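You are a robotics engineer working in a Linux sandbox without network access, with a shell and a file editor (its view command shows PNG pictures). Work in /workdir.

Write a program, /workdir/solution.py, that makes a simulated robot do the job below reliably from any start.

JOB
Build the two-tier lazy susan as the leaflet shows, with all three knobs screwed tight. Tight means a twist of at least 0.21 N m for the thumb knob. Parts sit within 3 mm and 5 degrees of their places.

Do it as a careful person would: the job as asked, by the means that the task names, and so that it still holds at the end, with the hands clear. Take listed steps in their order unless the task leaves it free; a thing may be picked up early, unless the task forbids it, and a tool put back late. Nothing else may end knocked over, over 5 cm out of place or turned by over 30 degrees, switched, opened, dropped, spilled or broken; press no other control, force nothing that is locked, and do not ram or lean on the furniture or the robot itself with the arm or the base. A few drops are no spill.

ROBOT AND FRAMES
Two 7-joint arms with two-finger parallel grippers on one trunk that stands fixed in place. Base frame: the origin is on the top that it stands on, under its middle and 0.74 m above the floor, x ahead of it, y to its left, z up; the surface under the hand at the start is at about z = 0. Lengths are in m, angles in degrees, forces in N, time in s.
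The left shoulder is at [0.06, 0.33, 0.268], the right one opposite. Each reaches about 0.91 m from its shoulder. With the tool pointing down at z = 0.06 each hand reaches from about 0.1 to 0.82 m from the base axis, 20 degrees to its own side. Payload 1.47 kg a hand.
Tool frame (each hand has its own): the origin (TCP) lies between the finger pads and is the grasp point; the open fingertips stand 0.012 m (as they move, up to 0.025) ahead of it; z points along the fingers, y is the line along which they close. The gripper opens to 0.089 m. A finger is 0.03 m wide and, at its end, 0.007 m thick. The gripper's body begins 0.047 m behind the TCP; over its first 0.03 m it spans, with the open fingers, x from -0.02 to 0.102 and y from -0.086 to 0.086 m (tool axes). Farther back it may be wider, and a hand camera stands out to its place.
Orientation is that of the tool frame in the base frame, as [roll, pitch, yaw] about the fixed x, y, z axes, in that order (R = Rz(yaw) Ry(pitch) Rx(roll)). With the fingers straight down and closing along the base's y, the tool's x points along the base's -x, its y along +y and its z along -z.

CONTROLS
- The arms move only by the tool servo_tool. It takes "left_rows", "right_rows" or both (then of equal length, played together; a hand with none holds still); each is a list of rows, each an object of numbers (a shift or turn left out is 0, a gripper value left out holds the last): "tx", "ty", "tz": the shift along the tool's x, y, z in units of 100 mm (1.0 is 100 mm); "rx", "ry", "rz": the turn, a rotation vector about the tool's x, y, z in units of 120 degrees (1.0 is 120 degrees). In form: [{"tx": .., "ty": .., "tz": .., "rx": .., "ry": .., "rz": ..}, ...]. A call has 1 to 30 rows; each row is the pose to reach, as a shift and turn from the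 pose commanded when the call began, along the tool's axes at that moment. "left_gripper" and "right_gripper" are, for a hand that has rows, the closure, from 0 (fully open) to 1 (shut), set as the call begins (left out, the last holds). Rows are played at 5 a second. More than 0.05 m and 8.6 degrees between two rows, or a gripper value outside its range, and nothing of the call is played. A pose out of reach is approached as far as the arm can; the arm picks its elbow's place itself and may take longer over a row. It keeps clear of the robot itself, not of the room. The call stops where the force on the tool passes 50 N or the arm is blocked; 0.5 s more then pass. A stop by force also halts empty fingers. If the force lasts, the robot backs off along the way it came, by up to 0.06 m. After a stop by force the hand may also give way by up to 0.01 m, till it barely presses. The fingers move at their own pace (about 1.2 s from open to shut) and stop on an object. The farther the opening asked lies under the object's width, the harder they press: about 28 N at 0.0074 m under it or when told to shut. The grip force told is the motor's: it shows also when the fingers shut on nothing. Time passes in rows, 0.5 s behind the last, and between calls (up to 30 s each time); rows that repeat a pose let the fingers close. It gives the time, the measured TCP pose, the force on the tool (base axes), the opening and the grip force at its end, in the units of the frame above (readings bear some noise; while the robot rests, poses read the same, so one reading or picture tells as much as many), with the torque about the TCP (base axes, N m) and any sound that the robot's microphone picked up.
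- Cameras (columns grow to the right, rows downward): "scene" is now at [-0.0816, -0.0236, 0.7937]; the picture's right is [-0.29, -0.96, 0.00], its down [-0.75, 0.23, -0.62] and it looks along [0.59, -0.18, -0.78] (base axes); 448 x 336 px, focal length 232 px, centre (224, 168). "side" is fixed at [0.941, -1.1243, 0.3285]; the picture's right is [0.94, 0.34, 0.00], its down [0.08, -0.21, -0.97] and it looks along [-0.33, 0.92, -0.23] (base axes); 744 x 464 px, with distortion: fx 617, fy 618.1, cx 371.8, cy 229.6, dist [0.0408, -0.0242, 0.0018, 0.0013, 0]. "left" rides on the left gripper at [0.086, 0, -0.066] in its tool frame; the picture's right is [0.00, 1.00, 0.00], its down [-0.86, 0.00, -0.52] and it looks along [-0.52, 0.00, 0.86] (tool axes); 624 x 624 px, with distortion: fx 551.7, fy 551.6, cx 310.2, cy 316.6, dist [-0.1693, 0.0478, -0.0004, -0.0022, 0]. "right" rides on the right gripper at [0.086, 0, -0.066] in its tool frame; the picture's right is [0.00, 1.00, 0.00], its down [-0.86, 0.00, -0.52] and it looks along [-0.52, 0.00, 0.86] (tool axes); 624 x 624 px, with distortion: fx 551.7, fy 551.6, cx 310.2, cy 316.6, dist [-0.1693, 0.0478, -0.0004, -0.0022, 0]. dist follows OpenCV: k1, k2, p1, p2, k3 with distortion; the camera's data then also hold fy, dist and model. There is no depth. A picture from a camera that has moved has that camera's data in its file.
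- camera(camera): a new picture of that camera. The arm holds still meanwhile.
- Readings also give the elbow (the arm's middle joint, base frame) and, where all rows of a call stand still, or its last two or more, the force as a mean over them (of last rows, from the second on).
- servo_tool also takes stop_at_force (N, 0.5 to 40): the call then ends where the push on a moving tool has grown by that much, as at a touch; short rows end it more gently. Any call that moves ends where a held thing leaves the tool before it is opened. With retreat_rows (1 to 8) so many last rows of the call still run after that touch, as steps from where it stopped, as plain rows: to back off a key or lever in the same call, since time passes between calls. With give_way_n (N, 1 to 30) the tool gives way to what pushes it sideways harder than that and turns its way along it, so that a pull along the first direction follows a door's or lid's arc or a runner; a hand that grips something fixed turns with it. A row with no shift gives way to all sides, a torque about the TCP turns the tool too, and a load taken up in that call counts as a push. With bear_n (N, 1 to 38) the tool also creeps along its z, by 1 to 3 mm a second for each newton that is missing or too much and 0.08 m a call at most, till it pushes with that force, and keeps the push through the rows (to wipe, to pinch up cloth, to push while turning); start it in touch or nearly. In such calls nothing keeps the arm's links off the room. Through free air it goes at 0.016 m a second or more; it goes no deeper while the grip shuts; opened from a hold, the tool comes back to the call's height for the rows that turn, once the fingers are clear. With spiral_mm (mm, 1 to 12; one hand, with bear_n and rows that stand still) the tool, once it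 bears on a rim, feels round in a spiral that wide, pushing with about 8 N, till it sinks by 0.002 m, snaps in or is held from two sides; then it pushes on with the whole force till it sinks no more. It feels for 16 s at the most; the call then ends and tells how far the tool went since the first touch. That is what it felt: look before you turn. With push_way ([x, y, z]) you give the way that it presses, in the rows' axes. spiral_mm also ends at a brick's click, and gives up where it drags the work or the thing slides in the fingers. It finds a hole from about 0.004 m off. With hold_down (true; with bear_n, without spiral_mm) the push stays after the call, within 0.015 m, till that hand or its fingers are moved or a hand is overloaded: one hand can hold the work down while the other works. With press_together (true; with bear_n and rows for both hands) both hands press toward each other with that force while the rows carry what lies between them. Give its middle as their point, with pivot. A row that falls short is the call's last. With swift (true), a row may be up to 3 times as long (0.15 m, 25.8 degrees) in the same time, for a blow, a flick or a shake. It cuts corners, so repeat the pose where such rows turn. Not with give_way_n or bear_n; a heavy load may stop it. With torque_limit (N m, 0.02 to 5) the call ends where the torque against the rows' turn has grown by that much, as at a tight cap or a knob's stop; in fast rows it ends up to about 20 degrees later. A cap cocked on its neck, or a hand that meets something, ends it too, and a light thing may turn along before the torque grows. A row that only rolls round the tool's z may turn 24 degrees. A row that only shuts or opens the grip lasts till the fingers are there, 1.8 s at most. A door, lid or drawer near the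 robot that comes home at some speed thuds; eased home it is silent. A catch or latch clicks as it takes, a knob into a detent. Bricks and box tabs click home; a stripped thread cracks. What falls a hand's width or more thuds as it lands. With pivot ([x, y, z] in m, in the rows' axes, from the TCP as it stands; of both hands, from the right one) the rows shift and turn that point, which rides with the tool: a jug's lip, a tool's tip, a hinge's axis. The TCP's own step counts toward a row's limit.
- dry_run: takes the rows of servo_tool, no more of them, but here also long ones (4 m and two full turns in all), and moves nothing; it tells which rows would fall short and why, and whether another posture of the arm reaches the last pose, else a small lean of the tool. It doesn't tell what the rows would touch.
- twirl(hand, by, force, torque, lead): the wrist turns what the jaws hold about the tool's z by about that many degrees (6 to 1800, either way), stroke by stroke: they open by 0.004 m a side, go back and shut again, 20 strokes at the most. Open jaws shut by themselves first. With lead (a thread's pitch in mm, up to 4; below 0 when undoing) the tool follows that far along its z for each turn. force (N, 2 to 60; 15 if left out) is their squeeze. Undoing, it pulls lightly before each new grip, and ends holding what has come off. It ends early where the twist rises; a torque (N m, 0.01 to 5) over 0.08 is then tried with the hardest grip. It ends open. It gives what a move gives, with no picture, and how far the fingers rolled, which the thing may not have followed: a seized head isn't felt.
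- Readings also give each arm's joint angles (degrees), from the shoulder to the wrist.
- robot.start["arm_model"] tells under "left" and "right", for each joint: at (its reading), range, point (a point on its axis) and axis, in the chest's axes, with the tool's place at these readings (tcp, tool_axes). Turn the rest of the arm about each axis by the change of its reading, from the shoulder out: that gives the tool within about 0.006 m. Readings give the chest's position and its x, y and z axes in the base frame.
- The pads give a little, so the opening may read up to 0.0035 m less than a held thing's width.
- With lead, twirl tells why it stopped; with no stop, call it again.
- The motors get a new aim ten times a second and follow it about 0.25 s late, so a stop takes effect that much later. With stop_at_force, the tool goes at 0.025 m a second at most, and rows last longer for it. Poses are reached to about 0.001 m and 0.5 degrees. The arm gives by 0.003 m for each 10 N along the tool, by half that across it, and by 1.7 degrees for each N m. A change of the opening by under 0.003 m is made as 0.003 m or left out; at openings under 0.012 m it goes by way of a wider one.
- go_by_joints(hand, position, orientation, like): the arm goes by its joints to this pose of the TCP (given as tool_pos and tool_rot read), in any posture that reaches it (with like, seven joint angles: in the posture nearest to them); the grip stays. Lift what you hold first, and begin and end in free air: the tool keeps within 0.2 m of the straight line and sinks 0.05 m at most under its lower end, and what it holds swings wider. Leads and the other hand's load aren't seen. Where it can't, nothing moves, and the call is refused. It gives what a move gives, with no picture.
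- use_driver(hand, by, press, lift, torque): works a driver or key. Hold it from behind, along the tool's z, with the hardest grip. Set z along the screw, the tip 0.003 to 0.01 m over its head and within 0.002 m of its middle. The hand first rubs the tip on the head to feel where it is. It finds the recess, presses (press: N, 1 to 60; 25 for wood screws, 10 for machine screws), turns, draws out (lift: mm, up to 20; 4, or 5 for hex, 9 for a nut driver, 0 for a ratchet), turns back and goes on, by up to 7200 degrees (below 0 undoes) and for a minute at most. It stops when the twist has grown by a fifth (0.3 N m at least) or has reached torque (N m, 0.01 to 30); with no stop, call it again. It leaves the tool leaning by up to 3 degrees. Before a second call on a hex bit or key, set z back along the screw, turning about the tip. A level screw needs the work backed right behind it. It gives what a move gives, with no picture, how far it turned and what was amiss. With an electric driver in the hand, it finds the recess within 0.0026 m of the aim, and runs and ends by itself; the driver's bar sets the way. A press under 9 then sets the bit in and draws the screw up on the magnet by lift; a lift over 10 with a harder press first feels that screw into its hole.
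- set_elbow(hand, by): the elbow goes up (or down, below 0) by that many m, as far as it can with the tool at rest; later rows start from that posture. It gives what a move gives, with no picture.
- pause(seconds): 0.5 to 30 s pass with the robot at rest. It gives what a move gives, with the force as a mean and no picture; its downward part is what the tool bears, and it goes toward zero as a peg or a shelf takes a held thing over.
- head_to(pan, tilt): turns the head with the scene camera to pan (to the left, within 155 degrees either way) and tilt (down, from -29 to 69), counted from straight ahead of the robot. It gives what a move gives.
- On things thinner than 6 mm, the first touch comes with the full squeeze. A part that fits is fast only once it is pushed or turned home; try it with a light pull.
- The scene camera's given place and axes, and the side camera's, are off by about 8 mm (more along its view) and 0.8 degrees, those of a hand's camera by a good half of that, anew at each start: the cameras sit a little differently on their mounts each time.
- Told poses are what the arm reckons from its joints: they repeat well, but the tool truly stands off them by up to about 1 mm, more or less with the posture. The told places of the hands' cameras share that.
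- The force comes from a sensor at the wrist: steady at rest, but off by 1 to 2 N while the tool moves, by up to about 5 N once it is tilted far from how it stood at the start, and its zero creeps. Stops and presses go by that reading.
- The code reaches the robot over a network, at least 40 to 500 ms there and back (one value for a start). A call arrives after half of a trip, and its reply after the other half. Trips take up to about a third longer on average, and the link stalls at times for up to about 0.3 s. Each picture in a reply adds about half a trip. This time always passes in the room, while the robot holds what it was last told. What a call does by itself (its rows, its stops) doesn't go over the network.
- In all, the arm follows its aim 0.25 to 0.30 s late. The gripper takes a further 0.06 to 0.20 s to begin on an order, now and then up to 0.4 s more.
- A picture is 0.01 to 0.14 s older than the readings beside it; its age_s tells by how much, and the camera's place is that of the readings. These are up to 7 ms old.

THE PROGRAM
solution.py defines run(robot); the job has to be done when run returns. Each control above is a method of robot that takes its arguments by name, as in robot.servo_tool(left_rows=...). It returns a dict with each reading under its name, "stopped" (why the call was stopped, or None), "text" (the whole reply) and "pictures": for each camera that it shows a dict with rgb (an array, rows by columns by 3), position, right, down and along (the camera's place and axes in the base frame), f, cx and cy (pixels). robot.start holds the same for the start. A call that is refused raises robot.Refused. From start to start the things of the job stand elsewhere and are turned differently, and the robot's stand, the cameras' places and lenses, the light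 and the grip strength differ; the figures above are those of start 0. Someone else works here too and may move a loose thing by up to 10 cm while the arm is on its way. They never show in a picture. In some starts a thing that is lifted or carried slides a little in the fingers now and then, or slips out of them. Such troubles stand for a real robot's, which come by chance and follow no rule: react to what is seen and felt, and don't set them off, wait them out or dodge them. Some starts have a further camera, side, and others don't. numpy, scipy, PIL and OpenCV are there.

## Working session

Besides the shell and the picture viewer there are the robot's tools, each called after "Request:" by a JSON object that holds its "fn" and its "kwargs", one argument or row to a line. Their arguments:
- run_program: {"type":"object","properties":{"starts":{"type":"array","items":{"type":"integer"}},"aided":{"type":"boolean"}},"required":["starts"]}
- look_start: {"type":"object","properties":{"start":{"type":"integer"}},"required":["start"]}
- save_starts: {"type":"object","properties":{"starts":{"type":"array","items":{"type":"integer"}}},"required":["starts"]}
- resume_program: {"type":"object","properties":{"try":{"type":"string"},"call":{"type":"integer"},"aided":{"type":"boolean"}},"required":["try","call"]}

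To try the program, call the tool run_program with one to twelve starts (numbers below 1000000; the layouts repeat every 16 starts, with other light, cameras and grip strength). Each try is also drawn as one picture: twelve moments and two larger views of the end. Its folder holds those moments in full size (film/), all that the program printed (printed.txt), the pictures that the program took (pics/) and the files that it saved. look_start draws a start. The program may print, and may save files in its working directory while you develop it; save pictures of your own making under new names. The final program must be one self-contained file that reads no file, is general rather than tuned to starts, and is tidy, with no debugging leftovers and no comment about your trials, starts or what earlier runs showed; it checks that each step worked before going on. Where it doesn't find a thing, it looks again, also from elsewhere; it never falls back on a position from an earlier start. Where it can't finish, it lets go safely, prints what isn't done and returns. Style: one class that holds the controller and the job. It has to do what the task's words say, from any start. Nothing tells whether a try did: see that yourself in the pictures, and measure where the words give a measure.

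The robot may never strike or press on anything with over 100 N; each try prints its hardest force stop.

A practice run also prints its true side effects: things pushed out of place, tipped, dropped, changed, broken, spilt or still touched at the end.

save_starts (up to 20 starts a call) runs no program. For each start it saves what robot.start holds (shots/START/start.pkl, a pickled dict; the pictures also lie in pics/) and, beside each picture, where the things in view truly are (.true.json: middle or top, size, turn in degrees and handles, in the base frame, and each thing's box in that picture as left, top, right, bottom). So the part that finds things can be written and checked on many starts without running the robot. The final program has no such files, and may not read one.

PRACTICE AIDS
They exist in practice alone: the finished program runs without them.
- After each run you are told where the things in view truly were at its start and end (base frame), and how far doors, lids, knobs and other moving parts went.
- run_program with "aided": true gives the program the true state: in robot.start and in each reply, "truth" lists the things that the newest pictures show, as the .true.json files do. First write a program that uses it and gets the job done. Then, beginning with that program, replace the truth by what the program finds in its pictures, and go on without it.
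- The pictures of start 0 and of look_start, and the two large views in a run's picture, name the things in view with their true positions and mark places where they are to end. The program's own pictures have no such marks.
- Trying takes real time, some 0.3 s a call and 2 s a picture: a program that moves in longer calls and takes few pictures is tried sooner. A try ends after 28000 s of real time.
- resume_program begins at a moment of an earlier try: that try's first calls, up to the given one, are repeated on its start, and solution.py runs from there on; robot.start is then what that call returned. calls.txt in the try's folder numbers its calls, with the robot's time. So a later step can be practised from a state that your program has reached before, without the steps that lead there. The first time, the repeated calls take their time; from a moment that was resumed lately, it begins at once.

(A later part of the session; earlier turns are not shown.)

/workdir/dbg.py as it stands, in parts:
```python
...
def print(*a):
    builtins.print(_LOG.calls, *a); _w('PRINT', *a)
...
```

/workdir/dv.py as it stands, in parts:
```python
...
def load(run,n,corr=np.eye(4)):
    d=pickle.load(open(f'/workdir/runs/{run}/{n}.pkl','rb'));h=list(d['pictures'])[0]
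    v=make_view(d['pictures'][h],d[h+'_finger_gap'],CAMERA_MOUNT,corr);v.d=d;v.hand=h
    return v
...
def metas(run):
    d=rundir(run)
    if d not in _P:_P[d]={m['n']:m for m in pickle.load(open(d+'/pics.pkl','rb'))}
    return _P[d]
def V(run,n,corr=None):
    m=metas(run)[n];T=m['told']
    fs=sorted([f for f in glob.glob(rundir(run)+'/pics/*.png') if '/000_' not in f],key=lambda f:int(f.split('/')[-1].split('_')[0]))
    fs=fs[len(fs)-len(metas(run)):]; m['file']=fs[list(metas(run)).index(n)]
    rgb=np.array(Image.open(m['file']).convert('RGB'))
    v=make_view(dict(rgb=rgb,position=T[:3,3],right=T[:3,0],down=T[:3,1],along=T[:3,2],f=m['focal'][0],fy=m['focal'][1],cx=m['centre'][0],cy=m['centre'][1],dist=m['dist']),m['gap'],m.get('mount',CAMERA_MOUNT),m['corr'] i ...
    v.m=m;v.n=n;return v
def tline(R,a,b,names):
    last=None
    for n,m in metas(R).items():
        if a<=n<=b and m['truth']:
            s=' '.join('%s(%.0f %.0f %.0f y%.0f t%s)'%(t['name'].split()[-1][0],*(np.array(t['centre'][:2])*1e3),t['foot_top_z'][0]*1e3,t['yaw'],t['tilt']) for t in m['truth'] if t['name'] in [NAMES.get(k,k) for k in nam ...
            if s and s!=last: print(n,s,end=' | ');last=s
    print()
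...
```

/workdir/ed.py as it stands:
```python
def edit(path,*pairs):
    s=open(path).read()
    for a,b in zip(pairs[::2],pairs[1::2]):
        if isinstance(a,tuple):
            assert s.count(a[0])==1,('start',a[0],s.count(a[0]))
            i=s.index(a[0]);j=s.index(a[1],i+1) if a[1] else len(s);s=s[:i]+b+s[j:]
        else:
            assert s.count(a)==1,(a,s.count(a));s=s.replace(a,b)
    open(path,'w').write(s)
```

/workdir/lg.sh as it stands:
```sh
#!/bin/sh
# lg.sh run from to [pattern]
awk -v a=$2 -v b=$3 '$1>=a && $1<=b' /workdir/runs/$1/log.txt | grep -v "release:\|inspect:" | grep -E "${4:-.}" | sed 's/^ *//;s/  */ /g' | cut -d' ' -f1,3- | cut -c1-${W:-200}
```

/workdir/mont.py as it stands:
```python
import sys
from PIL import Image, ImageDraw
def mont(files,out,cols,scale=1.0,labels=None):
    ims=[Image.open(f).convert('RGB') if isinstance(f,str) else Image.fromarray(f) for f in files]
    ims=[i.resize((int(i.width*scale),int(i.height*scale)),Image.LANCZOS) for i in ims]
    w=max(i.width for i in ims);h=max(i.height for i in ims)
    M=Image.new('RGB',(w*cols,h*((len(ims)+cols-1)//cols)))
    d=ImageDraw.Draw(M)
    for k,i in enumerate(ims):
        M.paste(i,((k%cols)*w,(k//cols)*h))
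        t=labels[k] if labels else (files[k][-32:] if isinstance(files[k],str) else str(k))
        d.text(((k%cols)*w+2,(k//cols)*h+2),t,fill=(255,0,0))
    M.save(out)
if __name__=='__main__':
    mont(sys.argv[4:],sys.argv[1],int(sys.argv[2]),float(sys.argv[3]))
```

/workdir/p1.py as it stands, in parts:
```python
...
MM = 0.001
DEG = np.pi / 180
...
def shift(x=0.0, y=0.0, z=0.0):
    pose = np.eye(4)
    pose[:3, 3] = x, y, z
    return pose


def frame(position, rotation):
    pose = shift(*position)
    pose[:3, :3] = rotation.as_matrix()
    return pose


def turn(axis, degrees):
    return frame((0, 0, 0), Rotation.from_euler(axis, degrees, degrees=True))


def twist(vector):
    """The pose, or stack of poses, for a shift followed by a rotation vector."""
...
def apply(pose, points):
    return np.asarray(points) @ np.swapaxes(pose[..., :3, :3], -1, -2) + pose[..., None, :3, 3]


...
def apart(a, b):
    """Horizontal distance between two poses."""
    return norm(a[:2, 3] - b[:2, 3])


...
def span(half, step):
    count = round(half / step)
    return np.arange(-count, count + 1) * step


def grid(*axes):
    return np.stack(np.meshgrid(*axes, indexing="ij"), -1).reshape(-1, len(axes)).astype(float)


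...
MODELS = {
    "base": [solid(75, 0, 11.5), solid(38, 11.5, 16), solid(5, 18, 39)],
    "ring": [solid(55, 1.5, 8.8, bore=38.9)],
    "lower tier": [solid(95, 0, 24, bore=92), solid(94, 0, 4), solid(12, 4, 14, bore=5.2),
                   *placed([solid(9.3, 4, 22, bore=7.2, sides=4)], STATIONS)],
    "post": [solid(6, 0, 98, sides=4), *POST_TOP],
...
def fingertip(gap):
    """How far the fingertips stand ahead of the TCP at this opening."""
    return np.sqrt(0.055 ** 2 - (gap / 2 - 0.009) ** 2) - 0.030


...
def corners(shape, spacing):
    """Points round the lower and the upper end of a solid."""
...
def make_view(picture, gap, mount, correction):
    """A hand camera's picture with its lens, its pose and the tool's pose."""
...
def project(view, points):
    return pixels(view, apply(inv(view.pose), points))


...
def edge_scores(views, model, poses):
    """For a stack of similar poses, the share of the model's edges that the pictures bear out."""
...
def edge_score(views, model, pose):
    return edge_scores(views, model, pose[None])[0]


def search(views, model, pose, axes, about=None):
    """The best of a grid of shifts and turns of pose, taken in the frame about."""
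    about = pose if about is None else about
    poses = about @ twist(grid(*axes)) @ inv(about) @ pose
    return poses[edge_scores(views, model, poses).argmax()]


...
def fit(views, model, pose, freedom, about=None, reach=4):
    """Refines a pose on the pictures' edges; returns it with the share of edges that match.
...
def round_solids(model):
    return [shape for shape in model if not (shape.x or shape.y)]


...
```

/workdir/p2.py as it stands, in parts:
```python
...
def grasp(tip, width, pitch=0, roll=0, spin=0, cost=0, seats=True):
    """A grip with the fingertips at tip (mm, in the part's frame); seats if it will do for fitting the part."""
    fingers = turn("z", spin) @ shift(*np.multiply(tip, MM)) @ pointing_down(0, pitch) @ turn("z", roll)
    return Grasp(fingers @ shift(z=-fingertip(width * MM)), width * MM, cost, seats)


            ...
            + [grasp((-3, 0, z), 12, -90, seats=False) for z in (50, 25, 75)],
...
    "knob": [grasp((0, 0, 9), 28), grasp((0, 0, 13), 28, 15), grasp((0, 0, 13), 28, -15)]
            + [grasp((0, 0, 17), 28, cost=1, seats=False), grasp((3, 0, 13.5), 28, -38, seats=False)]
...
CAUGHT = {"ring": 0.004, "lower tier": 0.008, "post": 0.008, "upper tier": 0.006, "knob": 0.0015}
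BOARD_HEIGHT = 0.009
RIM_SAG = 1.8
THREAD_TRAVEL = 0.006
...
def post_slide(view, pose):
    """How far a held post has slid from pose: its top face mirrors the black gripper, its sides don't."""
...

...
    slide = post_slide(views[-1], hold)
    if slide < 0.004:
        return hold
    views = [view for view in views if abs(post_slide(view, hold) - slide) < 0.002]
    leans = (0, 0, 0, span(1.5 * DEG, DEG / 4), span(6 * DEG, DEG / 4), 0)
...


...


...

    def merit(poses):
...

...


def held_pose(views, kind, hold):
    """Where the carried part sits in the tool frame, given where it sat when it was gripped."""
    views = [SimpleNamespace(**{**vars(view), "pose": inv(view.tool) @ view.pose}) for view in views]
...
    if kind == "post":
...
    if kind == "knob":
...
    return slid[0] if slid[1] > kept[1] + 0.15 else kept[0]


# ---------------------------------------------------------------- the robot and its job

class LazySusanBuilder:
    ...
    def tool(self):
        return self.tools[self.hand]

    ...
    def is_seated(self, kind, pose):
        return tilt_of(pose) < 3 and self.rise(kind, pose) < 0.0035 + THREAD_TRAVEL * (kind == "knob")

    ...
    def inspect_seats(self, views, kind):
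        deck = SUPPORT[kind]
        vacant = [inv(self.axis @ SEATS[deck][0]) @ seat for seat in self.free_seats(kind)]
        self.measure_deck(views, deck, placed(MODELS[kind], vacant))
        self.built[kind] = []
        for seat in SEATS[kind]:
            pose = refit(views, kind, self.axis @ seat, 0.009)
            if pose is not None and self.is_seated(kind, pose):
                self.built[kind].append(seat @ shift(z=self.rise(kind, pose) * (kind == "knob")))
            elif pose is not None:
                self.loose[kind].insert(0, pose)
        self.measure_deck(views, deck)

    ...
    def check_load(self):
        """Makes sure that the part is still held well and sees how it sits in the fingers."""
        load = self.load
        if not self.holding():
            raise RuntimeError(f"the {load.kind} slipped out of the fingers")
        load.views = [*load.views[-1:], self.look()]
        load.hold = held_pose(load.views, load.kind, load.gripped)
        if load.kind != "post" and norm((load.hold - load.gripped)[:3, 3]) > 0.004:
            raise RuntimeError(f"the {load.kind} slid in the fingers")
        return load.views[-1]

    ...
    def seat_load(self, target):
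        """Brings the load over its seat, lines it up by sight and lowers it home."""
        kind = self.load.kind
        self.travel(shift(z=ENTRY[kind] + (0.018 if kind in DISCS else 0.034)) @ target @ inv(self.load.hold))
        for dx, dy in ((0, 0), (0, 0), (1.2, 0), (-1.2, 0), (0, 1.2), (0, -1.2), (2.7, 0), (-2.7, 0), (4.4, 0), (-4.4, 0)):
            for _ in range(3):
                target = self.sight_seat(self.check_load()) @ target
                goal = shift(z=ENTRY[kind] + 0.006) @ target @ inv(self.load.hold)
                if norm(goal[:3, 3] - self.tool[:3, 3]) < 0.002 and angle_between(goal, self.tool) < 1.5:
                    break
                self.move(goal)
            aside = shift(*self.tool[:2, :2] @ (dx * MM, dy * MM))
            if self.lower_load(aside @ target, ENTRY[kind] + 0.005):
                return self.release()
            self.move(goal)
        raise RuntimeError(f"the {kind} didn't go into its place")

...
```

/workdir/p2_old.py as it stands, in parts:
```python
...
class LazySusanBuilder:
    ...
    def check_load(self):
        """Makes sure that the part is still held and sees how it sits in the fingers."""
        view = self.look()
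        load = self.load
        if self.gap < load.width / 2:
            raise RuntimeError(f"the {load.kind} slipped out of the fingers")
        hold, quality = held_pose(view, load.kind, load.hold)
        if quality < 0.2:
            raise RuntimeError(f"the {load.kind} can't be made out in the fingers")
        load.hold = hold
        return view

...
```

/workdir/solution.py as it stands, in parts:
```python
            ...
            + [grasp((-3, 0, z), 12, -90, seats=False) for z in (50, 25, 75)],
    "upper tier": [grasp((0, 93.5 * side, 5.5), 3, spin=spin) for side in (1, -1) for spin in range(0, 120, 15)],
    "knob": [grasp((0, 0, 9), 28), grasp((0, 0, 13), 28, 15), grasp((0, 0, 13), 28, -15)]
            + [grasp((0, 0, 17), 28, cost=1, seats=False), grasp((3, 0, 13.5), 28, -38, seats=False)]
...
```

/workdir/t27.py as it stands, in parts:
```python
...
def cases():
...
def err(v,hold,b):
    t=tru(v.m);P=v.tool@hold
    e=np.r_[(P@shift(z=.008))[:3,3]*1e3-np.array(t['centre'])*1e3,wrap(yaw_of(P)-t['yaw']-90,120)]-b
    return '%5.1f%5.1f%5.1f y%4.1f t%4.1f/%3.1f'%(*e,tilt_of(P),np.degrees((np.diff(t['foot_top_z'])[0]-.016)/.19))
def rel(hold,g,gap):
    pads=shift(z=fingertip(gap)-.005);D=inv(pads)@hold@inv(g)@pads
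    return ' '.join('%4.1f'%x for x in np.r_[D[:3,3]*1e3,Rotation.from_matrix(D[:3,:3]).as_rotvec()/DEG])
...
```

```bash
cd /workdir && python3 - <<'E'
from ed import edit
edit('p2.py',('def held_pose(views, kind, hold):','# ---------------------------------------------------------------- the robot and its job'),'''def held_post(views, hold, pads):
    slide = post_slide(views[-1], hold)
    if slide < 0.004:
        return hold
    views = [view for view in views if abs(post_slide(view, hold) - slide) < 0.002]
    leans = (0, 0, 0, span(1.5 * DEG, DEG / 4), span(6 * DEG, DEG / 4), 0)
    return search(views, MODELS["post"], hold @ shift(z=-slide), leans, pads)


def held_knob(views, hold, pads):
    model, across = MODELS["knob"], span(MM / 2, MM / 2)
    kept = search(views, model, hold, (span(MM, MM / 2), across, across, 0, 0, 0), pads)
    slid = search(views, model, hold, (span(9 * MM, MM), across, np.arange(28) * MM / 2, 0, 0, 0), pads)
    return slid if edge_score(views, model, slid) > edge_score(views, model, kept) + 0.1 else hold


def held_upper_tier(views, hold, pads):
    """Hanging by its rim, the tier may sink, sag, swing and spin; only its holes show the spin."""
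    plain = round_solids(MODELS["upper tier"])
    holes = MODELS["upper tier"][len(plain):]

    def merit(poses):
        return 2 * edge_scores(views, plain, poses) + sum(edge_scores(views, [hole], poses) for hole in holes)

    sunk = pads @ twist(grid(0, 0, np.arange(9) * MM, span(6 * DEG, DEG), span(2 * DEG, DEG), 0)) @ inv(pads) @ hold
    spun = np.vstack(sunk[:, None] @ twist(grid(0, 0, 0, 0, 0, span(6 * DEG, DEG / 2))))
    kept, slid = (fit(views, plain + 4 * holes, start, (0.5, 0.7, 0.7, 2, 0.5, 1), pads, reach=5)[0]
                  for start in (hold, spun[merit(spun).argmax()]))
    return slid if merit(slid[None]) > merit(kept[None]) + 0.35 else kept


def held_pose(views, kind, hold):
    """Where the carried part sits in the tool frame, given where it sat when it was gripped."""
    views = [SimpleNamespace(**{**vars(view), "pose": inv(view.tool) @ view.pose}) for view in views]
    model, pads, newest = MODELS[kind], shift(z=fingertip(views[0].gap) - 0.005), views[-1:]
    if kind == "post":
        return held_post(views, hold, pads)
    if kind == "knob":
        return held_knob(newest, hold, pads)
    if kind == "upper tier":
        return held_upper_tier(newest, hold, pads)
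    slides = (span(6 * MM, 1.5 * MM), span(MM, MM), np.arange(8) * MM, span(8 * DEG, DEG), span(8 * DEG, 2 * DEG), 0)
    kept, slid = (fit(newest, model, start, (0.5, 0.7, 0.7, 2, 1, 1), pads, reach=6)
                  for start in (hold, search(newest, model, hold, slides, pads)))
    return slid[0] if slid[1] > kept[1] + 0.15 else kept[0]


''',
'''    "upper tier": [grasp((0, 93.5 * side, 5.5), 3, spin=spin) for side in (1, -1) for spin in range(0, 120, 15)],
''','''    "upper tier": [grasp((0, 93.5 * side, 5.5), 3, spin=60 + side * (11 + off), cost=5 * (abs(off) > 6))
                   for side in (1, -1) for off in (-54, -36, -18, -6, 0, 6, 30, 48)],
''')
E
cat > t32.py <<'E'
from t27 import *
for R,g,n,b in cases():
    v=V(R,n);G=v.m['load']['gripped'];t=time.time();h=held_pose([v],'upper tier',G);t=time.time()-t
    w=SimpleNamespace(**{**vars(v),"pose":inv(v.tool)@v.pose})
    hs=[edge_score([w],[m],h) for m in MODELS['upper tier'][2:]]
    if norm((h-G)[:3,3])>.003 or R[:3]>'016': print(R[:3],'%2s'%R[9:],n,err(v,h,b),' '.join('%2d'%(x*100) for x in sorted(hs)[1:]),'|',rel(h,G,v.gap))
print(t)
E
python3 t32.py
```

```text
013  0 300  -2.0 -0.8 -2.3 y-0.3 t 3.9/3.6 45 75 | -1.2  0.3  4.1 -3.7 -1.5  0.4
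013  0 350  -1.1  0.2 -1.7 y 0.2 t 4.4/6.9 48 75 | -0.9  0.5  7.7 -3.6 -1.6  0.3
016  5 222   0.0 -0.6 -0.4 y 0.1 t 3.9/3.6 59 75 |  0.0  0.4  2.2 -4.1 -0.8 -0.2
016  6 266   0.0 -1.6  2.8 y-3.4 t 1.3/4.5  0 74 |  4.8  0.0  4.6  0.7 -1.1  3.0
017 16 224   0.3  0.2  0.9 y-0.0 t 1.1/1.5  0 74 |  0.1 -0.3  0.6 -0.8  0.0 -0.4
017 16 226   0.4  0.3  0.0 y-0.1 t 0.1/0.9  0 74 |  0.1 -0.3  0.5 -1.1  0.1 -0.4
017 17 354  -1.2 -0.2 -1.6 y-0.1 t 0.3/0.6  0 71 | -0.1  0.6  0.1 -0.6 -0.0 -0.7
017 17 356  -1.2 -0.5 -2.0 y 0.3 t 2.2/2.1  0 66 |  0.0  0.6  0.2 -0.7 -0.1 -0.7
017 18 349  -1.3  0.7 -0.7 y 0.0 t 2.3/1.8 53 75 | -4.5 -0.1  1.5  1.7 -1.6 -2.5
017 18 351  -1.3  0.9 -0.6 y-0.2 t 2.7/2.4 53 75 | -4.5 -0.0  1.4  1.8 -1.6 -2.5
017 18 398  -0.1 -0.3  0.1 y-0.7 t 2.6/3.9  0 75 | -3.3 -0.1  1.2 -0.4  2.1 -2.0
017 18 458  -0.1  1.8  0.6 y 0.1 t 0.7/0.9  0 74 |  0.1 -0.5  0.5 -0.5 -0.2  0.1
017 18 460  -0.7  0.7  0.9 y 0.7 t 0.3/0.6  0 75 |  0.1 -0.5  0.5 -0.4 -0.2  0.1
017 18 464  -0.5  1.1  1.5 y 0.2 t 0.6/1.5  0 75 |  0.1 -0.6  0.1 -0.9 -0.3  0.0
017 20 216  -0.2  0.8  0.5 y-0.4 t 0.4/1.2  0 71 |  0.0 -0.2  0.5  0.4 -0.0  0.1
017 20 218  -0.6  1.0  0.8 y-0.4 t 0.2/0.6  0 75 |  0.0 -0.3  0.4  0.5 -0.0  0.1
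017 23 227   0.8  0.1  0.2 y-0.4 t 1.1/1.8 52 68 |  0.2 -0.9  0.5  0.8 -0.0 -0.3
017 23 229   0.8 -0.2 -0.2 y 0.4 t 0.3/0.9 49 69 |  0.2 -0.9  0.6  0.9 -0.0 -0.3
017 24 237   0.0 -0.3  3.1 y 0.6 t 0.2/1.8  0  0 |  0.0  0.1  0.0 -0.5 -0.2 -0.1
017 24 239   0.4 -0.6  3.1 y 0.1 t 0.4/1.8  0  0 |  0.0  0.1  0.0 -0.4 -0.2 -0.1
017 26 267  -1.5  1.1  3.9 y-4.5 t 0.9/2.1  0 72 |  8.8  0.0 -0.0 -0.1 -0.9  5.7
017 26 319  -0.2 -0.7 -0.2 y-0.4 t 1.5/2.1 55 73 |  4.6 -0.0  2.0 -1.2  1.0 -3.0
017 26 321   0.3 -1.2 -0.7 y-0.5 t 2.3/3.0 69 74 |  4.9  0.2  1.1 -1.7  0.9 -2.9
017 26 357  -0.7 -1.4 -0.9 y-0.6 t 0.5/1.5 68 74 |  4.6 -0.1  2.8 -0.3 -0.2 -3.1
017 26 410   0.5  0.1 -0.1 y 0.1 t 2.4/3.6 70 72 |  4.7  0.1  2.9 -2.3  0.6 -2.9
017 26 412   1.1  0.8 -0.2 y 0.1 t 1.4/2.4 71 72 |  4.3 -0.1  3.9 -1.0  0.7 -2.9
017 26 448   0.6  0.3 -0.6 y 0.3 t 2.1/2.4 71 72 |  4.7  0.1  3.0 -1.7 -1.1 -2.9
017 26 500   0.4 -0.4 -0.4 y-0.2 t 0.3/0.6 65 69 |  0.2  0.2  0.2 -0.0 -0.2  0.2
017 26 502   0.6 -0.7  0.2 y-0.7 t 0.1/0.6 65 68 |  0.3  0.2  0.2 -0.2 -0.2  0.2
017 27 209  -0.4 -0.2  0.1 y-0.6 t 0.1/0.3  0 67 |  0.2 -0.8  0.4 -0.0 -0.1 -0.4
017 27 211   0.3  0.7 -0.4 y-0.1 t 0.6/0.6  0 67 |  0.2 -0.8  0.3  0.2 -0.1 -0.4
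017 28 226  -0.2 -0.5  0.6 y-0.8 t 0.6/0.3  0 75 |  0.0 -0.2  0.4  0.6  0.0  0.4
017 28 228  -0.9  0.1 -0.3 y-0.4 t 0.4/0.6  0 72 |  0.1 -0.2  0.5  0.6 -0.0  0.5
017 29 209  -0.2 -0.7  2.4 y-2.0 t 3.6/1.8  0 41 |  7.3  0.3  4.9 -3.4 -0.1  4.5
017 29 211  -1.9 -1.2  3.5 y 2.3 t 0.2/2.4  0  0 | -0.1  0.6 -0.2 -0.6  0.0  0.8
017 29 247  -1.0 -1.4  2.5 y 2.6 t 0.8/2.1  0  0 | -0.0  0.6  0.0 -1.0 -0.1  0.1
017 29 300  -0.8  1.0 -2.8 y-0.1 t 1.9/3.6 53 76 | -3.1 -0.1  7.9 -1.9 -0.7  1.7
017 29 463  -0.6 -0.2 -1.5 y-0.9 t 4.3/5.1 53 76 | -0.4  0.5  5.6 -4.1 -0.7  0.0
017  8 262  -0.5  0.5 -0.3 y-0.5 t 0.9/0.9  0 76 |  0.1 -0.3  0.3 -0.7 -0.2 -0.0
017  8 264  -0.2  1.0 -0.2 y 0.1 t 0.1/0.6  0 76 |  0.0 -0.3  0.3 -0.6 -0.2 -0.0
0.42328786849975586
```

```bash
cd /workdir && cat t23.py | head -30 && python3 t23.py '017*' | cut -c1-330
```

```text
# depth at which each lower_load stopped, against its target
import re,sys,glob,ast,numpy as np
from dv import *
for f in sorted(glob.glob('/workdir/runs/%s/log.txt'%sys.argv[1])):
    R=f.split('/')[-2];M=metas(R);mv={int(l.split()[0]):l for l in open(f.replace('log.txt','moves.txt'))}
    out=[]
    for l in open(f):
        m=re.search(r'^\s*(\d+).*lower_load \((\S+) (\S+) (\S+) .*=> (\w+)',l)
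        if not m: continue
        n=int(m[1]);k=max(i for i in M if i<n);load=M[k]['load']
        pos,rot=[ast.literal_eval(re.search(w+r' (\[.*?\])',mv[n]).group(1)) for w in('pos','rot')]
        p=frame(pos,Rotation.from_euler('xyz',rot,degrees=True))@load['hold']
        out.append('%s%.1f%s%s'%(load['kind'][0],p[2,3]*1e3-float(m[4]),'' if m[5]=='True' else 'X','' if 'stopped in' in mv[n] else '~'))
    print(R,*out)
017_start16 r1.4 l2.1 p2.2 p0.6 p2.8 u0.7 k-0.4 k-0.7 k-0.7
017_start17 r1.0 l2.7 p2.1 p0.7 p0.7 u-0.0 k-0.7 k-0.5 k3.1X k2.9X k3.1X k-1.1
017_start18 r1.7 l1.8 p1.8 p0.4 p2.4 u13.5X u13.1X u13.3X u14.7X u11.6X u10.5X u14.0X u12.8X u12.5X u11.2X u-3.0X~ u-0.8 k-0.1 k8.5X k8.3X k8.6X k8.6X k8.5X k8.5X k8.6X k-1.7~ k-0.7
017_start19
017_start20 r1.2 l1.2 p1.2 p0.1 p-0.3 u-1.1 k0.4 k-0.0 k0.1
017_start23 r2.0 l1.6 p1.5 p14.7X p15.5X p14.9X p-0.2 p-0.1 u-1.8 k-0.3 k0.0 k-0.4
017_start24 r1.1 l1.3 p2.0 p-0.4 u0.2 k-0.6 k-0.3 k-0.3
017_start26 r1.1 l1.5 p0.6 p0.8 p0.0 u14.3X u14.9X u13.3X u8.1X u12.9X u13.7X u12.6X u5.9X u13.9X u3.6X u14.2X u14.7X u14.7X u15.9X u13.2X u15.8X u15.6X u-2.5X~ u15.8X u-0.5 k0.1 k-0.6 k0.2
017_start27 r1.2 l1.1 p1.4 p-0.3 p0.2 u-1.3 k-0.8 k-1.2~ k-0.5
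017_start28 r0.8 l13.9X l1.6 p2.2 p0.4 p0.3 u0.3 k0.0 k-0.4 k2.8X k1.5X k1.3
017_start29 r1.0 l4.8 p0.1 p-0.7 p-0.6 u14.9X u14.7X u15.4X u14.9X u15.4X u14.9X u15.5X u14.6X u14.7X u14.1X
017_start8 r0.5 l2.8 p1.6 p0.7 p0.1 u-0.7 k1.1 k-0.8 k0.3
```

```bash
cd /workdir && python3 - <<'E'
from ed import edit
edit('p2.py','''cost=5 * (abs(off) > 6))
                   for side in (1, -1) for off in (-54, -36, -18, -6, 0, 6, 30, 48)],''','''cost=7 * (abs(off) > 4))
                   for side in (1, -1) for off in (-54, -36, -18, -4, 0, 4, 30, 48)],''',
'''        """Makes sure that the part is still held well and sees how it sits in the fingers."""''','''        """Makes sure that the part is still held and sees how it sits in the fingers."""''',
'''        if load.kind != "post" and norm((load.hold - load.gripped)[:3, 3]) > 0.004:
            raise RuntimeError(f"the {load.kind} slid in the fingers")
''','',
'''        for dx, dy in ((0, 0), (0, 0), (1.2, 0), (-1.2, 0), (0, 1.2), (0, -1.2), (2.7, 0), (-2.7, 0), (4.4, 0), (-4.4, 0)):
''','''        for dx, dy, spin in (np.multiply(nudge, sign) for nudge in NUDGES for sign in (1, -1)):
''',
'''            aside = shift(*self.tool[:2, :2] @ (dx * MM, dy * MM))
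''','''            aside = shift(*self.tool[:2, :2] @ (dx * MM, dy * MM)) @ self.axis @ turn("z", spin) @ inv(self.axis)
''',
'''BOARD_HEIGHT = 0.009
''','''NUDGES = [(0, 0, 0), (1.2, 0, 0), (0, 1.2, 0), (0, 0, 1.4), (2.7, 0, 0), (0, 0, 2.8), (4.4, 0, 0)]
BOARD_HEIGHT = 0.009
''',
'''            if pose is not None and self.is_seated(kind, pose):
''','''            if pose is not None and self.is_seated(kind, pose) and apart(pose, self.axis @ seat) < 0.005:
''')
E
cat t18.py; W=230 ./lg.sh 017_start18 540 760 | head -60
```

```text
from dv import *
for R,si,kind in (('012_start0',4,'knob'),):
    ss=surveys(R);first=min(n for n,m in metas(R).items() if m['axis'] is not None);B=fake(R,first)
    B.table=Delaunay([pose[:2,3] for poses in [[B.axis],*B.loose.values()] for pose in poses])
    B.clutter=np.vstack([B.clutter]+[apply(pose,cloud([solid(12,0,12,sides=4)],4*MM)) for pose in B.loose['post']])
    if si: B.built=fake(R,ss[si][0]).built
    t0=time.time();B.axis=fake(R,ss[si][0]).axis;B.take_stock(SV(R,ss[si]));print(R,'%.0fs'%(time.time()-t0),S(B.axis),[S(p) for p in B.loose[kind]])
    if kind=='knob':
        for k in ('ring','lower tier','post','upper tier'): B.built[k]=SEATS[k];B.loose[k]=[]
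    B.loose[kind]=[p for p in B.loose[kind] if tilt_of(p)>20]
    for p in list(B.loose[kind]):
        for step in range(3):
            t0=time.time()
            try: pl=B.plan_aside(kind,p,shift(.5,p[1,3]))
            except RuntimeError as e: print('  ',e,'%.0fs'%(time.time()-t0));break
            print('  %.0fs'%(time.time()-t0),pl.hand,'%.1f'%pl.cost,S(p@pl.grasp),'->',S(pl.target),S(pl.target@pl.grasp))
            B.loose[kind]=[q for q in B.loose[kind] if q is not p]+[pl.target];p=pl.target
            if tilt_of(p)<5: break
540 held_pose [v536 v540] knob (0.1 -0.1 33.6 y0.1 t179.9) => (0.1 -0.1 33.6 y0.1 t179.9) world (493.4 -121.7 145.8 y-48.8 t0.2)T<488.0 -116.0 141.0 y-130.0 t0> 
540 sight_seat v540 => (0.3 1.9 0.0 y-0.2 t0.0) 
542 lower_load (490.9 -120.1 136.3 y-49.1 t0.0) 0.009 => True 
549 refit [v547 v549] upper tier (529.7 -67.5 126.3 y-4.1 t0.0) 0.009 [ ] [ ] => (530.1 -67.6 126.4 y-5.1 t0.2) T<530.0 -68.0 126.0 y26.0 t0> 
549 refit [v547 v549] knob (595.8 -73.5 130.4 y-5.1 t0.0) 0.009 => None T<501.0 -7.0 136.0 y-22.0 t1> 
549 refit [v547 v549] knob (502.3 -7.8 130.4 y114.9 t0.0) 0.009 => (502.0 -6.9 136.4 y114.9 t0.0) T<501.0 -7.0 136.0 y-22.0 t1> 
549 refit [v547 v549] knob (492.1 -121.6 130.4 y-125.1 t0.0) 0.009 => (486.8 -115.2 135.0 y-125.1 t0.0) T<485.0 -115.0 130.0 y-130.0 t0> 
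549 refit [v547 v549] upper tier (530.1 -67.6 126.4 y-5.1 t0.0) 0.009 [ ] [] => (530.0 -67.6 126.4 y-5.3 t0.3) T<530.0 -68.0 126.0 y26.0 t0> 
549 inspect => None axis (530.0 -67.6 0.4 y-5.3 t0.0) built [(-33.0 57.2 136.0 y120.0 t0.0) (-33.0 -57.2 134.6 y-120.0 t0.0)] 
556 refit [v554 v556] upper tier (530.0 -67.6 126.4 y-5.3 t0.0) 0.009 [ ] [ ] => (530.2 -67.6 126.4 y-4.2 t0.1) T<530.0 -68.0 126.0 y26.0 t0> 
556 refit [v554 v556] knob (596.0 -72.4 130.4 y-4.2 t0.0) 0.009 => None T<501.0 -7.0 136.0 y-22.0 t1> 
556 refit [v554 v556] knob (501.5 -8.2 130.4 y115.8 t0.0) 0.009 => (502.2 -6.8 136.6 y115.8 t0.0) T<501.0 -7.0 136.0 y-22.0 t1> 
556 refit [v554 v556] knob (493.1 -122.2 130.4 y-124.2 t0.0) 0.009 => (489.7 -114.4 138.7 y-124.2 t0.0) T<485.0 -115.0 130.0 y-130.0 t0> 
556 refit [v554 v556] upper tier (530.2 -67.6 126.4 y-4.2 t0.0) 0.009 [ ] [] => (530.2 -67.6 126.4 y-4.3 t0.1) T<530.0 -68.0 126.0 y26.0 t0> 
556 inspect => None axis (530.2 -67.6 0.4 y-4.3 t0.0) built [(-33.0 57.2 136.2 y120.0 t0.0) (-33.0 -57.2 138.3 y-120.0 t0.0)] 
556 pick: Plan[2.0 right knob at (559.3 78.1 8.9 y0.0 t0.0) tool (559.3 78.1 42.7 y60.0 t180.0) -> (596.0 -72.5 136.4 y-34.3 t0.0) tool (596.0 -72.5 170.1 y25.7 t180.0)]
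561 refit [v561] knob (559.3 78.1 8.9 y0.0 t0.0) => (559.6 77.4 10.5 y0.0 t0.0) T<558.0 77.0 9.0 y164.0 t0> 
561 refit [v561] knob (559.6 77.4 10.5 y0.0 t0.0) => (559.1 77.3 9.3 y0.0 t0.0) T<558.0 77.0 9.0 y164.0 t0> 
563 refit [v561 v563] knob (559.6 77.4 10.5 y0.0 t0.0) => (559.0 77.1 9.0 y-0.0 t0.0) T<558.0 77.0 9.0 y164.0 t0> 
563 refit [v563] knob (559.0 77.1 9.0 y-0.0 t0.0) => (558.8 76.8 8.5 y-0.0 t0.1) T<558.0 77.0 9.0 y164.0 t0> 
569 seat_load: (596.0 -72.5 136.4 y-34.3 t0.0)
571 held_pose [v571] knob (1.1 0.1 34.1 y60.2 t179.5) => (1.1 0.1 34.1 y60.2 t179.5) world (595.1 -73.4 174.1 y-34.2 t0.4)T<594.0 -73.0 174.0 y130.0 t0> 
571 sight_seat v571 => (0.0 -3.7 0.0 y0.4 t0.0) 
573 held_pose [v571 v573] knob (1.1 0.1 34.1 y60.2 t179.5) => (1.1 0.1 34.1 y60.2 t179.5) world (597.5 -72.4 146.2 y-34.2 t0.3)T<597.0 -72.0 147.0 y130.0 t0> 
573 sight_seat v573 => (0.2 -0.6 0.0 y0.1 t0.0) 
575 lower_load (596.8 -72.0 136.4 y-33.8 t0.0) 0.009 => True 
582 refit [v580 v582] upper tier (530.9 -67.6 126.4 y-3.8 t0.0) 0.009 [ ] [ ] => (531.2 -67.8 131.7 y-4.1 t7.5) T<531.0 -67.0 114.0 y27.0 t8> 
582 refit [v580 v582] knob (597.0 -72.5 132.0 y-4.1 t0.0) 0.009 => (596.4 -71.7 135.7 y-4.1 t0.0) T<596.0 -72.0 136.0 y130.0 t0> 
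582 refit [v580 v582] knob (502.4 -8.4 132.0 y115.9 t0.0) 0.009 => (502.0 -7.9 136.3 y115.9 t0.0) T<501.0 -8.0 136.0 y-20.0 t0> 
582 refit [v580 v582] knob (494.2 -122.4 132.0 y-124.1 t0.0) 0.009 => None T<596.0 -72.0 136.0 y130.0 t0> 
582 refit [v580 v582] upper tier (531.2 -67.8 128.0 y-4.1 t0.0) 0.009 [ ] [] => (530.4 -69.0 131.8 y-3.3 t5.3) T<531.0 -67.0 114.0 y27.0 t8> 
582 inspect => None axis (530.4 -69.0 2.0 y-3.3 t0.0) built [(66.0 0.0 133.7 y0.0 t0.0) (-33.0 57.2 134.3 y120.0 t0.0)] 
582 PRINT Setback: a knob has left its place
582 let_go:
584 survey:
608 take_stock [v587 v589 v591 v593 v595 v600 v602 v604 v606 v608] => None axis (531.5 -67.4 2.0 y-3.3 t0.0) {ring:[] lower tier:[] post:[] upper tier:[] knob:[(559.0 -23.2 136.2 y61.1 t79.1)]} 4s
608 add: knob
615 refit [v613 v615] upper tier (531.5 -67.4 128.0 y-3.3 t0.0) 0.009 [ ] [ ] => (531.1 -67.9 131.7 y-2.1 t7.7) T<531.0 -67.0 114.0 y27.0 t8> 
615 refit [v613 v615] knob (597.1 -70.3 132.0 y-2.1 t0.0) 0.009 => (596.3 -72.1 136.0 y-2.1 t0.0) T<596.0 -72.0 136.0 y130.0 t0> 
615 refit [v613 v615] knob (500.3 -9.5 132.0 y117.9 t0.0) 0.009 => (501.7 -8.1 135.8 y117.9 t0.0) T<501.0 -8.0 136.0 y-20.0 t0> 
615 refit [v613 v615] knob (496.0 -123.8 132.0 y-122.1 t0.0) 0.009 => None T<596.0 -72.0 136.0 y130.0 t0> 
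615 refit [v613 v615] upper tier (531.1 -67.9 128.0 y-2.1 t0.0) 0.009 [ ] [] => (531.1 -67.9 131.6 y-3.1 t7.7) T<531.0 -67.0 114.0 y27.0 t8> 
615 inspect => None axis (531.1 -67.9 2.0 y-3.1 t0.0) built [(66.0 0.0 134.0 y0.0 t0.0) (-33.0 57.2 133.8 y120.0 t0.0)] 
615 set_aside: knob (559.0 -23.2 136.2 y61.1 t79.1) (500.0 -23.2 0.0 y0.0 t0.0)
615 PRINT Setback: no hand can take hold of the knob
615 let_go:
617 survey:
643 take_stock [v622 v624 v626 v628 v630 v635 v637 v639 v641 v643] => None axis (531.5 -67.4 2.0 y-3.1 t0.0) {ring:[] lower tier:[] post:[] upper tier:[] knob:[(558.9 -23.3 136.9 y60.8 t80.0)]} 4s
643 add: knob
648 refit [v646 v648] upper tier (531.5 -67.4 128.0 y-3.1 t0.0) 0.009 [ ] [ ] => (531.4 -67.8 131.7 y-0.9 t7.5) T<531.0 -67.0 114.0 y27.0 t8> 
648 refit [v646 v648] knob (597.4 -68.8 132.0 y-0.9 t0.0) 0.009 => (596.4 -72.0 135.7 y-0.9 t0.0) T<596.0 -72.0 136.0 y130.0 t0> 
648 refit [v646 v648] knob (499.4 -10.1 132.0 y119.1 t0.0) 0.009 => (502.1 -7.6 136.0 y119.1 t0.0) T<501.0 -8.0 136.0 y-20.0 t0> 
648 refit [v646 v648] knob (497.5 -124.4 132.0 y-120.9 t0.0) 0.009 => None T<596.0 -72.0 136.0 y130.0 t0> 
648 refit [v646 v648] upper tier (531.4 -67.8 128.0 y-0.9 t0.0) 0.009 [ ] [] => (531.4 -67.8 131.7 y-1.9 t7.5) T<531.0 -67.0 114.0 y27.0 t8> 
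648 inspect => None axis (531.4 -67.8 2.0 y-1.9 t0.0) built [(66.0 0.0 133.7 y0.0 t0.0) (-33.0 57.2 134.0 y120.0 t0.0)] 
648 set_aside: knob (558.9 -23.3 136.9 y60.8 t80.0) (500.0 -23.3 0.0 y0.0 t0.0)
648 PRINT Setback: no hand can take hold of the knob
648 let_go:
650 survey:
674 take_stock [v653 v655 v657 v659 v661 v666 v668 v670 v672 v674] => None axis (530.4 -66.1 2.0 y-1.9 t0.0) {ring:[] lower tier:[] post:[] upper tier:[] knob:[(559.1 -22.7 135.8 y61.3 t76.9)]} 3s
```

```bash
cd /workdir && awk '$1>=572 && $1<=581' runs/017_start18/moves.txt | cut -c1-330; python3 - <<'E'
from dv import *
tline('017_start18',571,582,['upper tier','knob','post','lower tier'])
cv2.imwrite('o.png',np.hstack([cv2.resize(V('017_start18',n).rgb,(440,440)) for n in (573,580,582)])[...,::-1])
E
```

```text
 572 1204.2 servo r n9 {'at_force': 12} pos [0.5962, -0.0722, 0.1805] rot [179.8, 0.3, 25.9] F [-0.3, 0.6, 0.0] M [-0.06, -0.04, 0.0] gap 0.0276 gf 27.9 j [24, 27, 2, 89, -1, 65, 1]  
 574 1206.1 servo r n4 {'at_force': 12} pos [0.5954, -0.0721, 0.1792] rot [-179.9, 0.7, 26.5] F [-0.1, 0.5, 0.0] M [-0.05, -0.02, 0.0] gap 0.0276 gf 28.4 j [24, 27, 2, 89, -1, 65, 0]  
 575 1209.8 servo r n14 {'at_force': 3.5} pos [0.5958, -0.0716, 0.1698] rot [-179.9, 0.7, 26.5] F [-0.1, 0.5, 0.9] M [-0.03, -0.04, -0.01] gap 0.0276 gf 27.4 j [24, 28, 3, 90, -1, 64, 0] stopped in row 14 (right hand): the force on the tool changed by as much as was asked; the commanded pose now lies on the row's line, as far al
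 576 1210.9 servo r n1 {'_gripper': 0.57} pos [0.5957, -0.0716, 0.1697] rot [-179.9, 0.7, 26.5] F [-0.1, 0.7, 0.1] M [-0.09, -0.01, 0.0] gap 0.0387 gf 0.1 j [24, 28, 3, 90, -1, 64, 0]  
 577 1213.6 servo r n10 {'at_force': 12} pos [0.5952, -0.0717, 0.2041] rot [-179.9, 0.7, 26.5] F [-0.3, 0.6, -0.1] M [-0.08, -0.04, -0.01] gap 0.0393 gf 0.1 j [24, 26, 3, 86, -1, 69, 0]  
 578 1215.3 servo r n1 {'_gripper': 0.0} pos [0.5952, -0.0717, 0.2039] rot [-179.9, 0.7, 26.5] F [-0.2, 0.8, 0.0] M [-0.11, -0.03, -0.01] gap 0.0888 gf 0.1 j [24, 26, 3, 86, -1, 69, 0]  
 579 1218.6 servo r n13  pos [0.5311, -0.0642, 0.2793] rot [-180.0, -14.8, 84.1] F [-0.1, 0.5, 0.3] M [-0.08, -0.01, -0.01] gap 0.0888 gf 0.0 j [13, 6, 12, 104, 13, 63, -64]  
 581 1224.1 servo r n22  pos [0.5335, -0.0689, 0.2792] rot [-179.7, -15.0, -26.2] F [-0.4, 0.8, -0.1] M [-0.1, -0.07, -0.01] gap 0.0888 gf 0.0 j [25, 6, 9, 104, -16, 63, 66]  
571 t(530 -67 22 y-94 t0) p(596 -72 26 y85 t1) p(493 -122 26 y146 t0) p(501 -8 26 y116 t0) t(531 -67 114 y27 t8) k(563 -10 117 y-177 t77) k(501 -8 136 y-20 t0) k(594 -73 174 y130 t0) | 573 t(530 -67 22 y-94 t0) p(596 -72 26 y85 t1) p(493 -122 26 y146 t0) p(501 -8 26 y116 t0) t(531 -67 114 y27 t8) k(563 -10 117 y-177 t77) k(501 -8 136 y-20 t0) k(597 -72 147 y130 t0) | 580 t(530 -67 22 y-94 t0) p(596 -72 26 y86 t0) p(493 -122 26 y146 t0) p(501 -8 26 y116 t0) t(531 -67 114 y27 t8) k(564 -10 117 y-178 t77) k(501 -8 136 y-20 t0) k(596 -72 136 y130 t0) | 
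```

View /workdir/o.png

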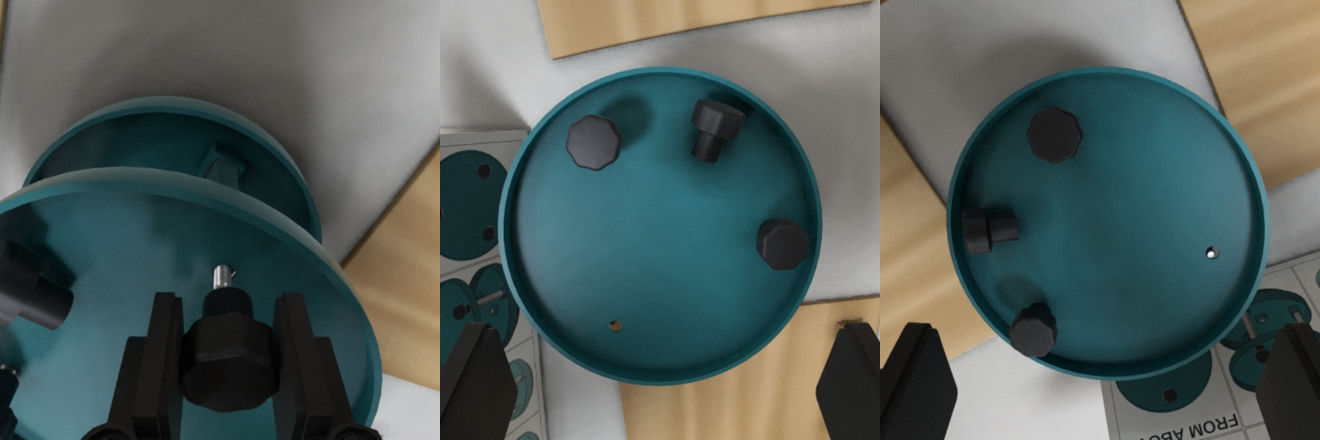

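```bash
cd /workdir && awk '$1>=557 && $1<=570' runs/017_start18/moves.txt | cut -c1-250; python3 - <<'E'
from dv import *
R='017_start18'
tline(R,554,571,['upper tier','knob'])
ns=[n for n in metas(R) if 557<n<571];print(ns)
cv2.imwrite('o.png',np.hstack([cv2.resize(V(R,n).rgb,(440,440)) for n in ns])[...,::-1])
v=V(R,ns[-1]);P=shift(.530,-.068,.126)
rim=np.vstack(corners(MODELS['upper tier'][0],10*MM));q=apply(inv(v.tool)@P,rim)*1e3
print(q[norm(q[:,:2],axis=1)<85].round().astype(int).tolist())
E
```

```text
 557 1177.2 servo r n15  pos [0.455, -0.0069, 0.3195] rot [179.7, 0.2, 39.1] F [-0.3, 0.3, 0.1] M [-0.04, -0.03, -0.01] gap 0.0884 gf 0.1 j [17, 7, 24, 94, -3, 80, 2]  
 558 1178.5 go_by r n0  pos [0.455, -0.0071, 0.3201] rot [-179.9, -0.1, 39.3] F [-0.3, 0.7, -0.1] M [-0.1, -0.03, -0.01] gap 0.0884 gf 0.1 j [38, 6, 1, 95, 0, 79, 0]  
 559 1180.1 servo r n1 {'_gripper': 0.32} pos [0.4552, -0.0073, 0.32] rot [-179.9, -0.1, 39.3] F [-0.4, 0.8, 0.1] M [-0.11, -0.04, -0.01] gap 0.0605 gf 0.1 j [38, 6, 2, 95, 0, 79, 0]  
 560 1182.8 servo r n10  pos [0.5667, 0.0777, 0.1645] rot [179.7, -5.1, 0.3] F [-0.5, 0.4, 0.1] M [-0.05, -0.06, 0.0] gap 0.0605 gf 0.0 j [42, 36, -3, 78, -2, 62, 40]  
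 562 1186.7 servo r n14  pos [0.56, 0.0775, 0.0788] rot [-180.0, -0.1, 59.6] F [-0.3, 0.6, 0.2] M [-0.08, -0.04, 0.0] gap 0.0605 gf 0.1 j [33, 44, 9, 80, -7, 57, -16]  
 564 1188.6 servo r n4 {'at_force': 12} pos [0.5587, 0.0775, 0.0773] rot [180.0, -0.1, 60.1] F [-0.2, 0.6, 0.3] M [-0.07, -0.02, 0.0] gap 0.0605 gf 0.1 j [33, 44, 9, 80, -7, 57, -17]  
 565 1189.9 servo r n1 {'_gripper': 0.5} pos [0.5587, 0.0775, 0.0772] rot [180.0, -0.1, 60.1] F [-0.1, 0.6, 0.4] M [-0.08, -0.02, 0.0] gap 0.0436 gf 0.1 j [33, 44, 9, 80, -7, 57, -17]  
 566 1193.0 servo r n12 {'at_force': 5} pos [0.5586, 0.0776, 0.0438] rot [180.0, 0.5, 60.1] F [0.0, 1.4, 2.5] M [-0.27, 0.03, -0.01] gap 0.0436 gf 0.2 j [33, 47, 9, 80, -8, 54, -16]  
 567 1194.5 servo r n1 {'_gripper': 1.0} pos [0.558, 0.0771, 0.0432] rot [-179.9, 0.6, 60.1] F [-0.3, 0.9, 1.2] M [-0.16, -0.02, 0.0] gap 0.0276 gf 28.7 j [33, 47, 9, 80, -8, 54, -16]  
 569 1197.3 servo r n9 {'at_force': 12} pos [0.5585, 0.0774, 0.071] rot [-179.9, 0.4, 60.1] F [-0.2, 0.6, -0.1] M [-0.08, -0.02, 0.0] gap 0.0276 gf 27.4 j [33, 44, 9, 80, -8, 57, -17]  
 570 1201.2 servo r n16  pos [0.5942, -0.0736, 0.2083] rot [-179.5, 0.5, 25.8] F [-0.1, 0.6, 0.0] M [-0.09, -0.01, -0.01] gap 0.0276 gf 27.8 j [24, 25, 2, 87, -1, 69, 0]  
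554 t(530 -68 126 y26 t0) k(485 -115 130 y-130 t0) k(501 -7 136 y-22 t1) k(558 77 9 y164 t0) | 568 t(533 -65 93 y26 t22) k(569 2 110 y100 t136) k(500 -10 136 y-20 t2) k(558 77 10 y164 t0) | 571 t(531 -67 114 y27 t8) k(563 -10 117 y-177 t77) k(501 -8 136 y-20 t0) k(594 -73 174 y130 t0) | 
[561, 563, 568]
[[-46, 61, -83], [-45, 51, -83], [-45, 41, -83], [-47, 31, -83], [-49, 21, -82], [-52, 11, -82], [-57, 2, -82], [-62, -6, -82], [-68, -14, -82], [-75, -22, -82], [-46, 61, -98], [-45, 51, -98], [-46, 41, -98], [-47, 31, -98], [-49, 21, -98], [-52, 11, -98], [-57, 2, -98], [-62, -6, -98], [-68, -14, -98], [-75, -22, -98]]
```

View /workdir/o.png

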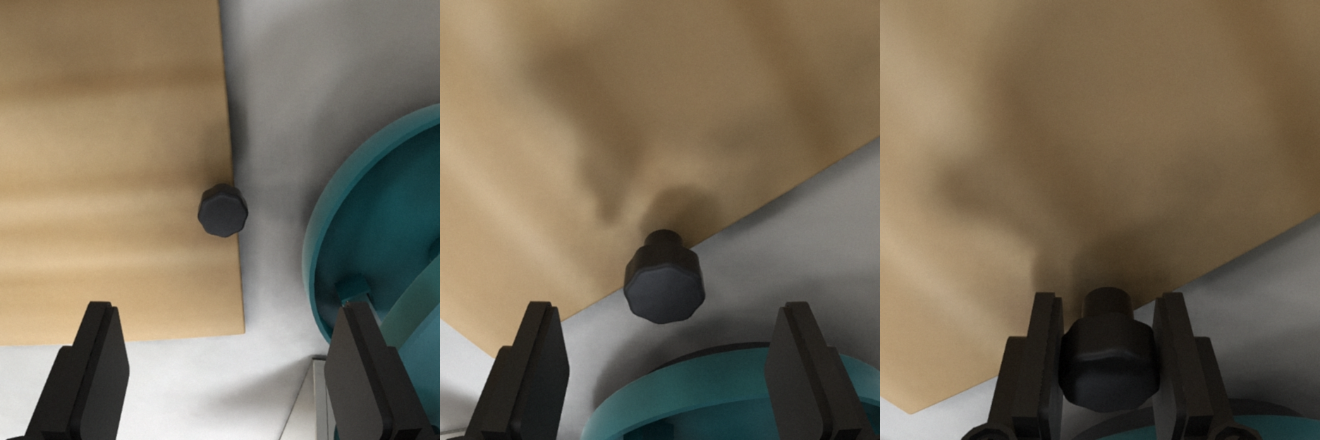

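```bash
cd /workdir; ls runs/017_start18 runs/017_start18/film | head -40; cat start0/pics/000_side.json | head -c 600; python3 - <<'E'
from dv import *
d=pickle.load(open('shots/0/start.pkl','rb'))
ims=[]
for cam,hand,sc in (('side','right',3),('side','left',4),('scene','right',3)):
    p=d['pictures'][cam];v=make_view(p,0.088,np.eye(4),np.eye(4))
    T=frame(d[hand+'_tool_pos'],Rotation.from_euler('xyz',d[hand+'_tool_rot'],degrees=True))
    im=cv2.resize(v.rgb,None,fx=sc,fy=sc,interpolation=cv2.INTER_CUBIC)
    for x in (-.08,-.06,-.04,-.02,0,.02,.04,.1):
        for z in (0,-.047,-.077,-.1,-.125,-.15,-.19):
            u=(project(v,apply(T,[(x,0,z)]))[0]+.5)*sc;cv2.circle(im,(int(u[0]),int(u[1])),2,(255,0,0) if x else (0,255,0),-1)
    c=(project(v,apply(T,[(0,0,-.1)]))[0])*sc
    ims.append(cv2.getRectSubPix(im,(500,600),(float(c[0]),float(c[1]))))
cv2.imwrite('o.png',np.hstack(ims)[...,::-1])
E
```

```text
runs/017_start18:
calls.txt
film
film.png
log.txt
moves.txt
pics
pics.pkl
printed.txt
solution.py

runs/017_start18/film:
00_0s.png
01_40s.png
02_92s.png
03_183s.png
04_265s.png
05_379s.png
06_542s.png
07_762s.png
08_1045s.png
09_1224s.png
10_1433s.png
11_1648s.png
{"position": [0.941, -1.1243, 0.3285], "right": [0.9416, 0.3368, 0.0], "down": [0.076, -0.2126, -0.9742], "along": [-0.3281, 0.9173, -0.2257], "f": 617.0, "cx": 371.8, "cy": 229.6, "fy": 618.1, "dist": [0.0408, -0.0242, 0.0018, 0.0013, 0], "model": "radial", "age_s": 0.098}
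```

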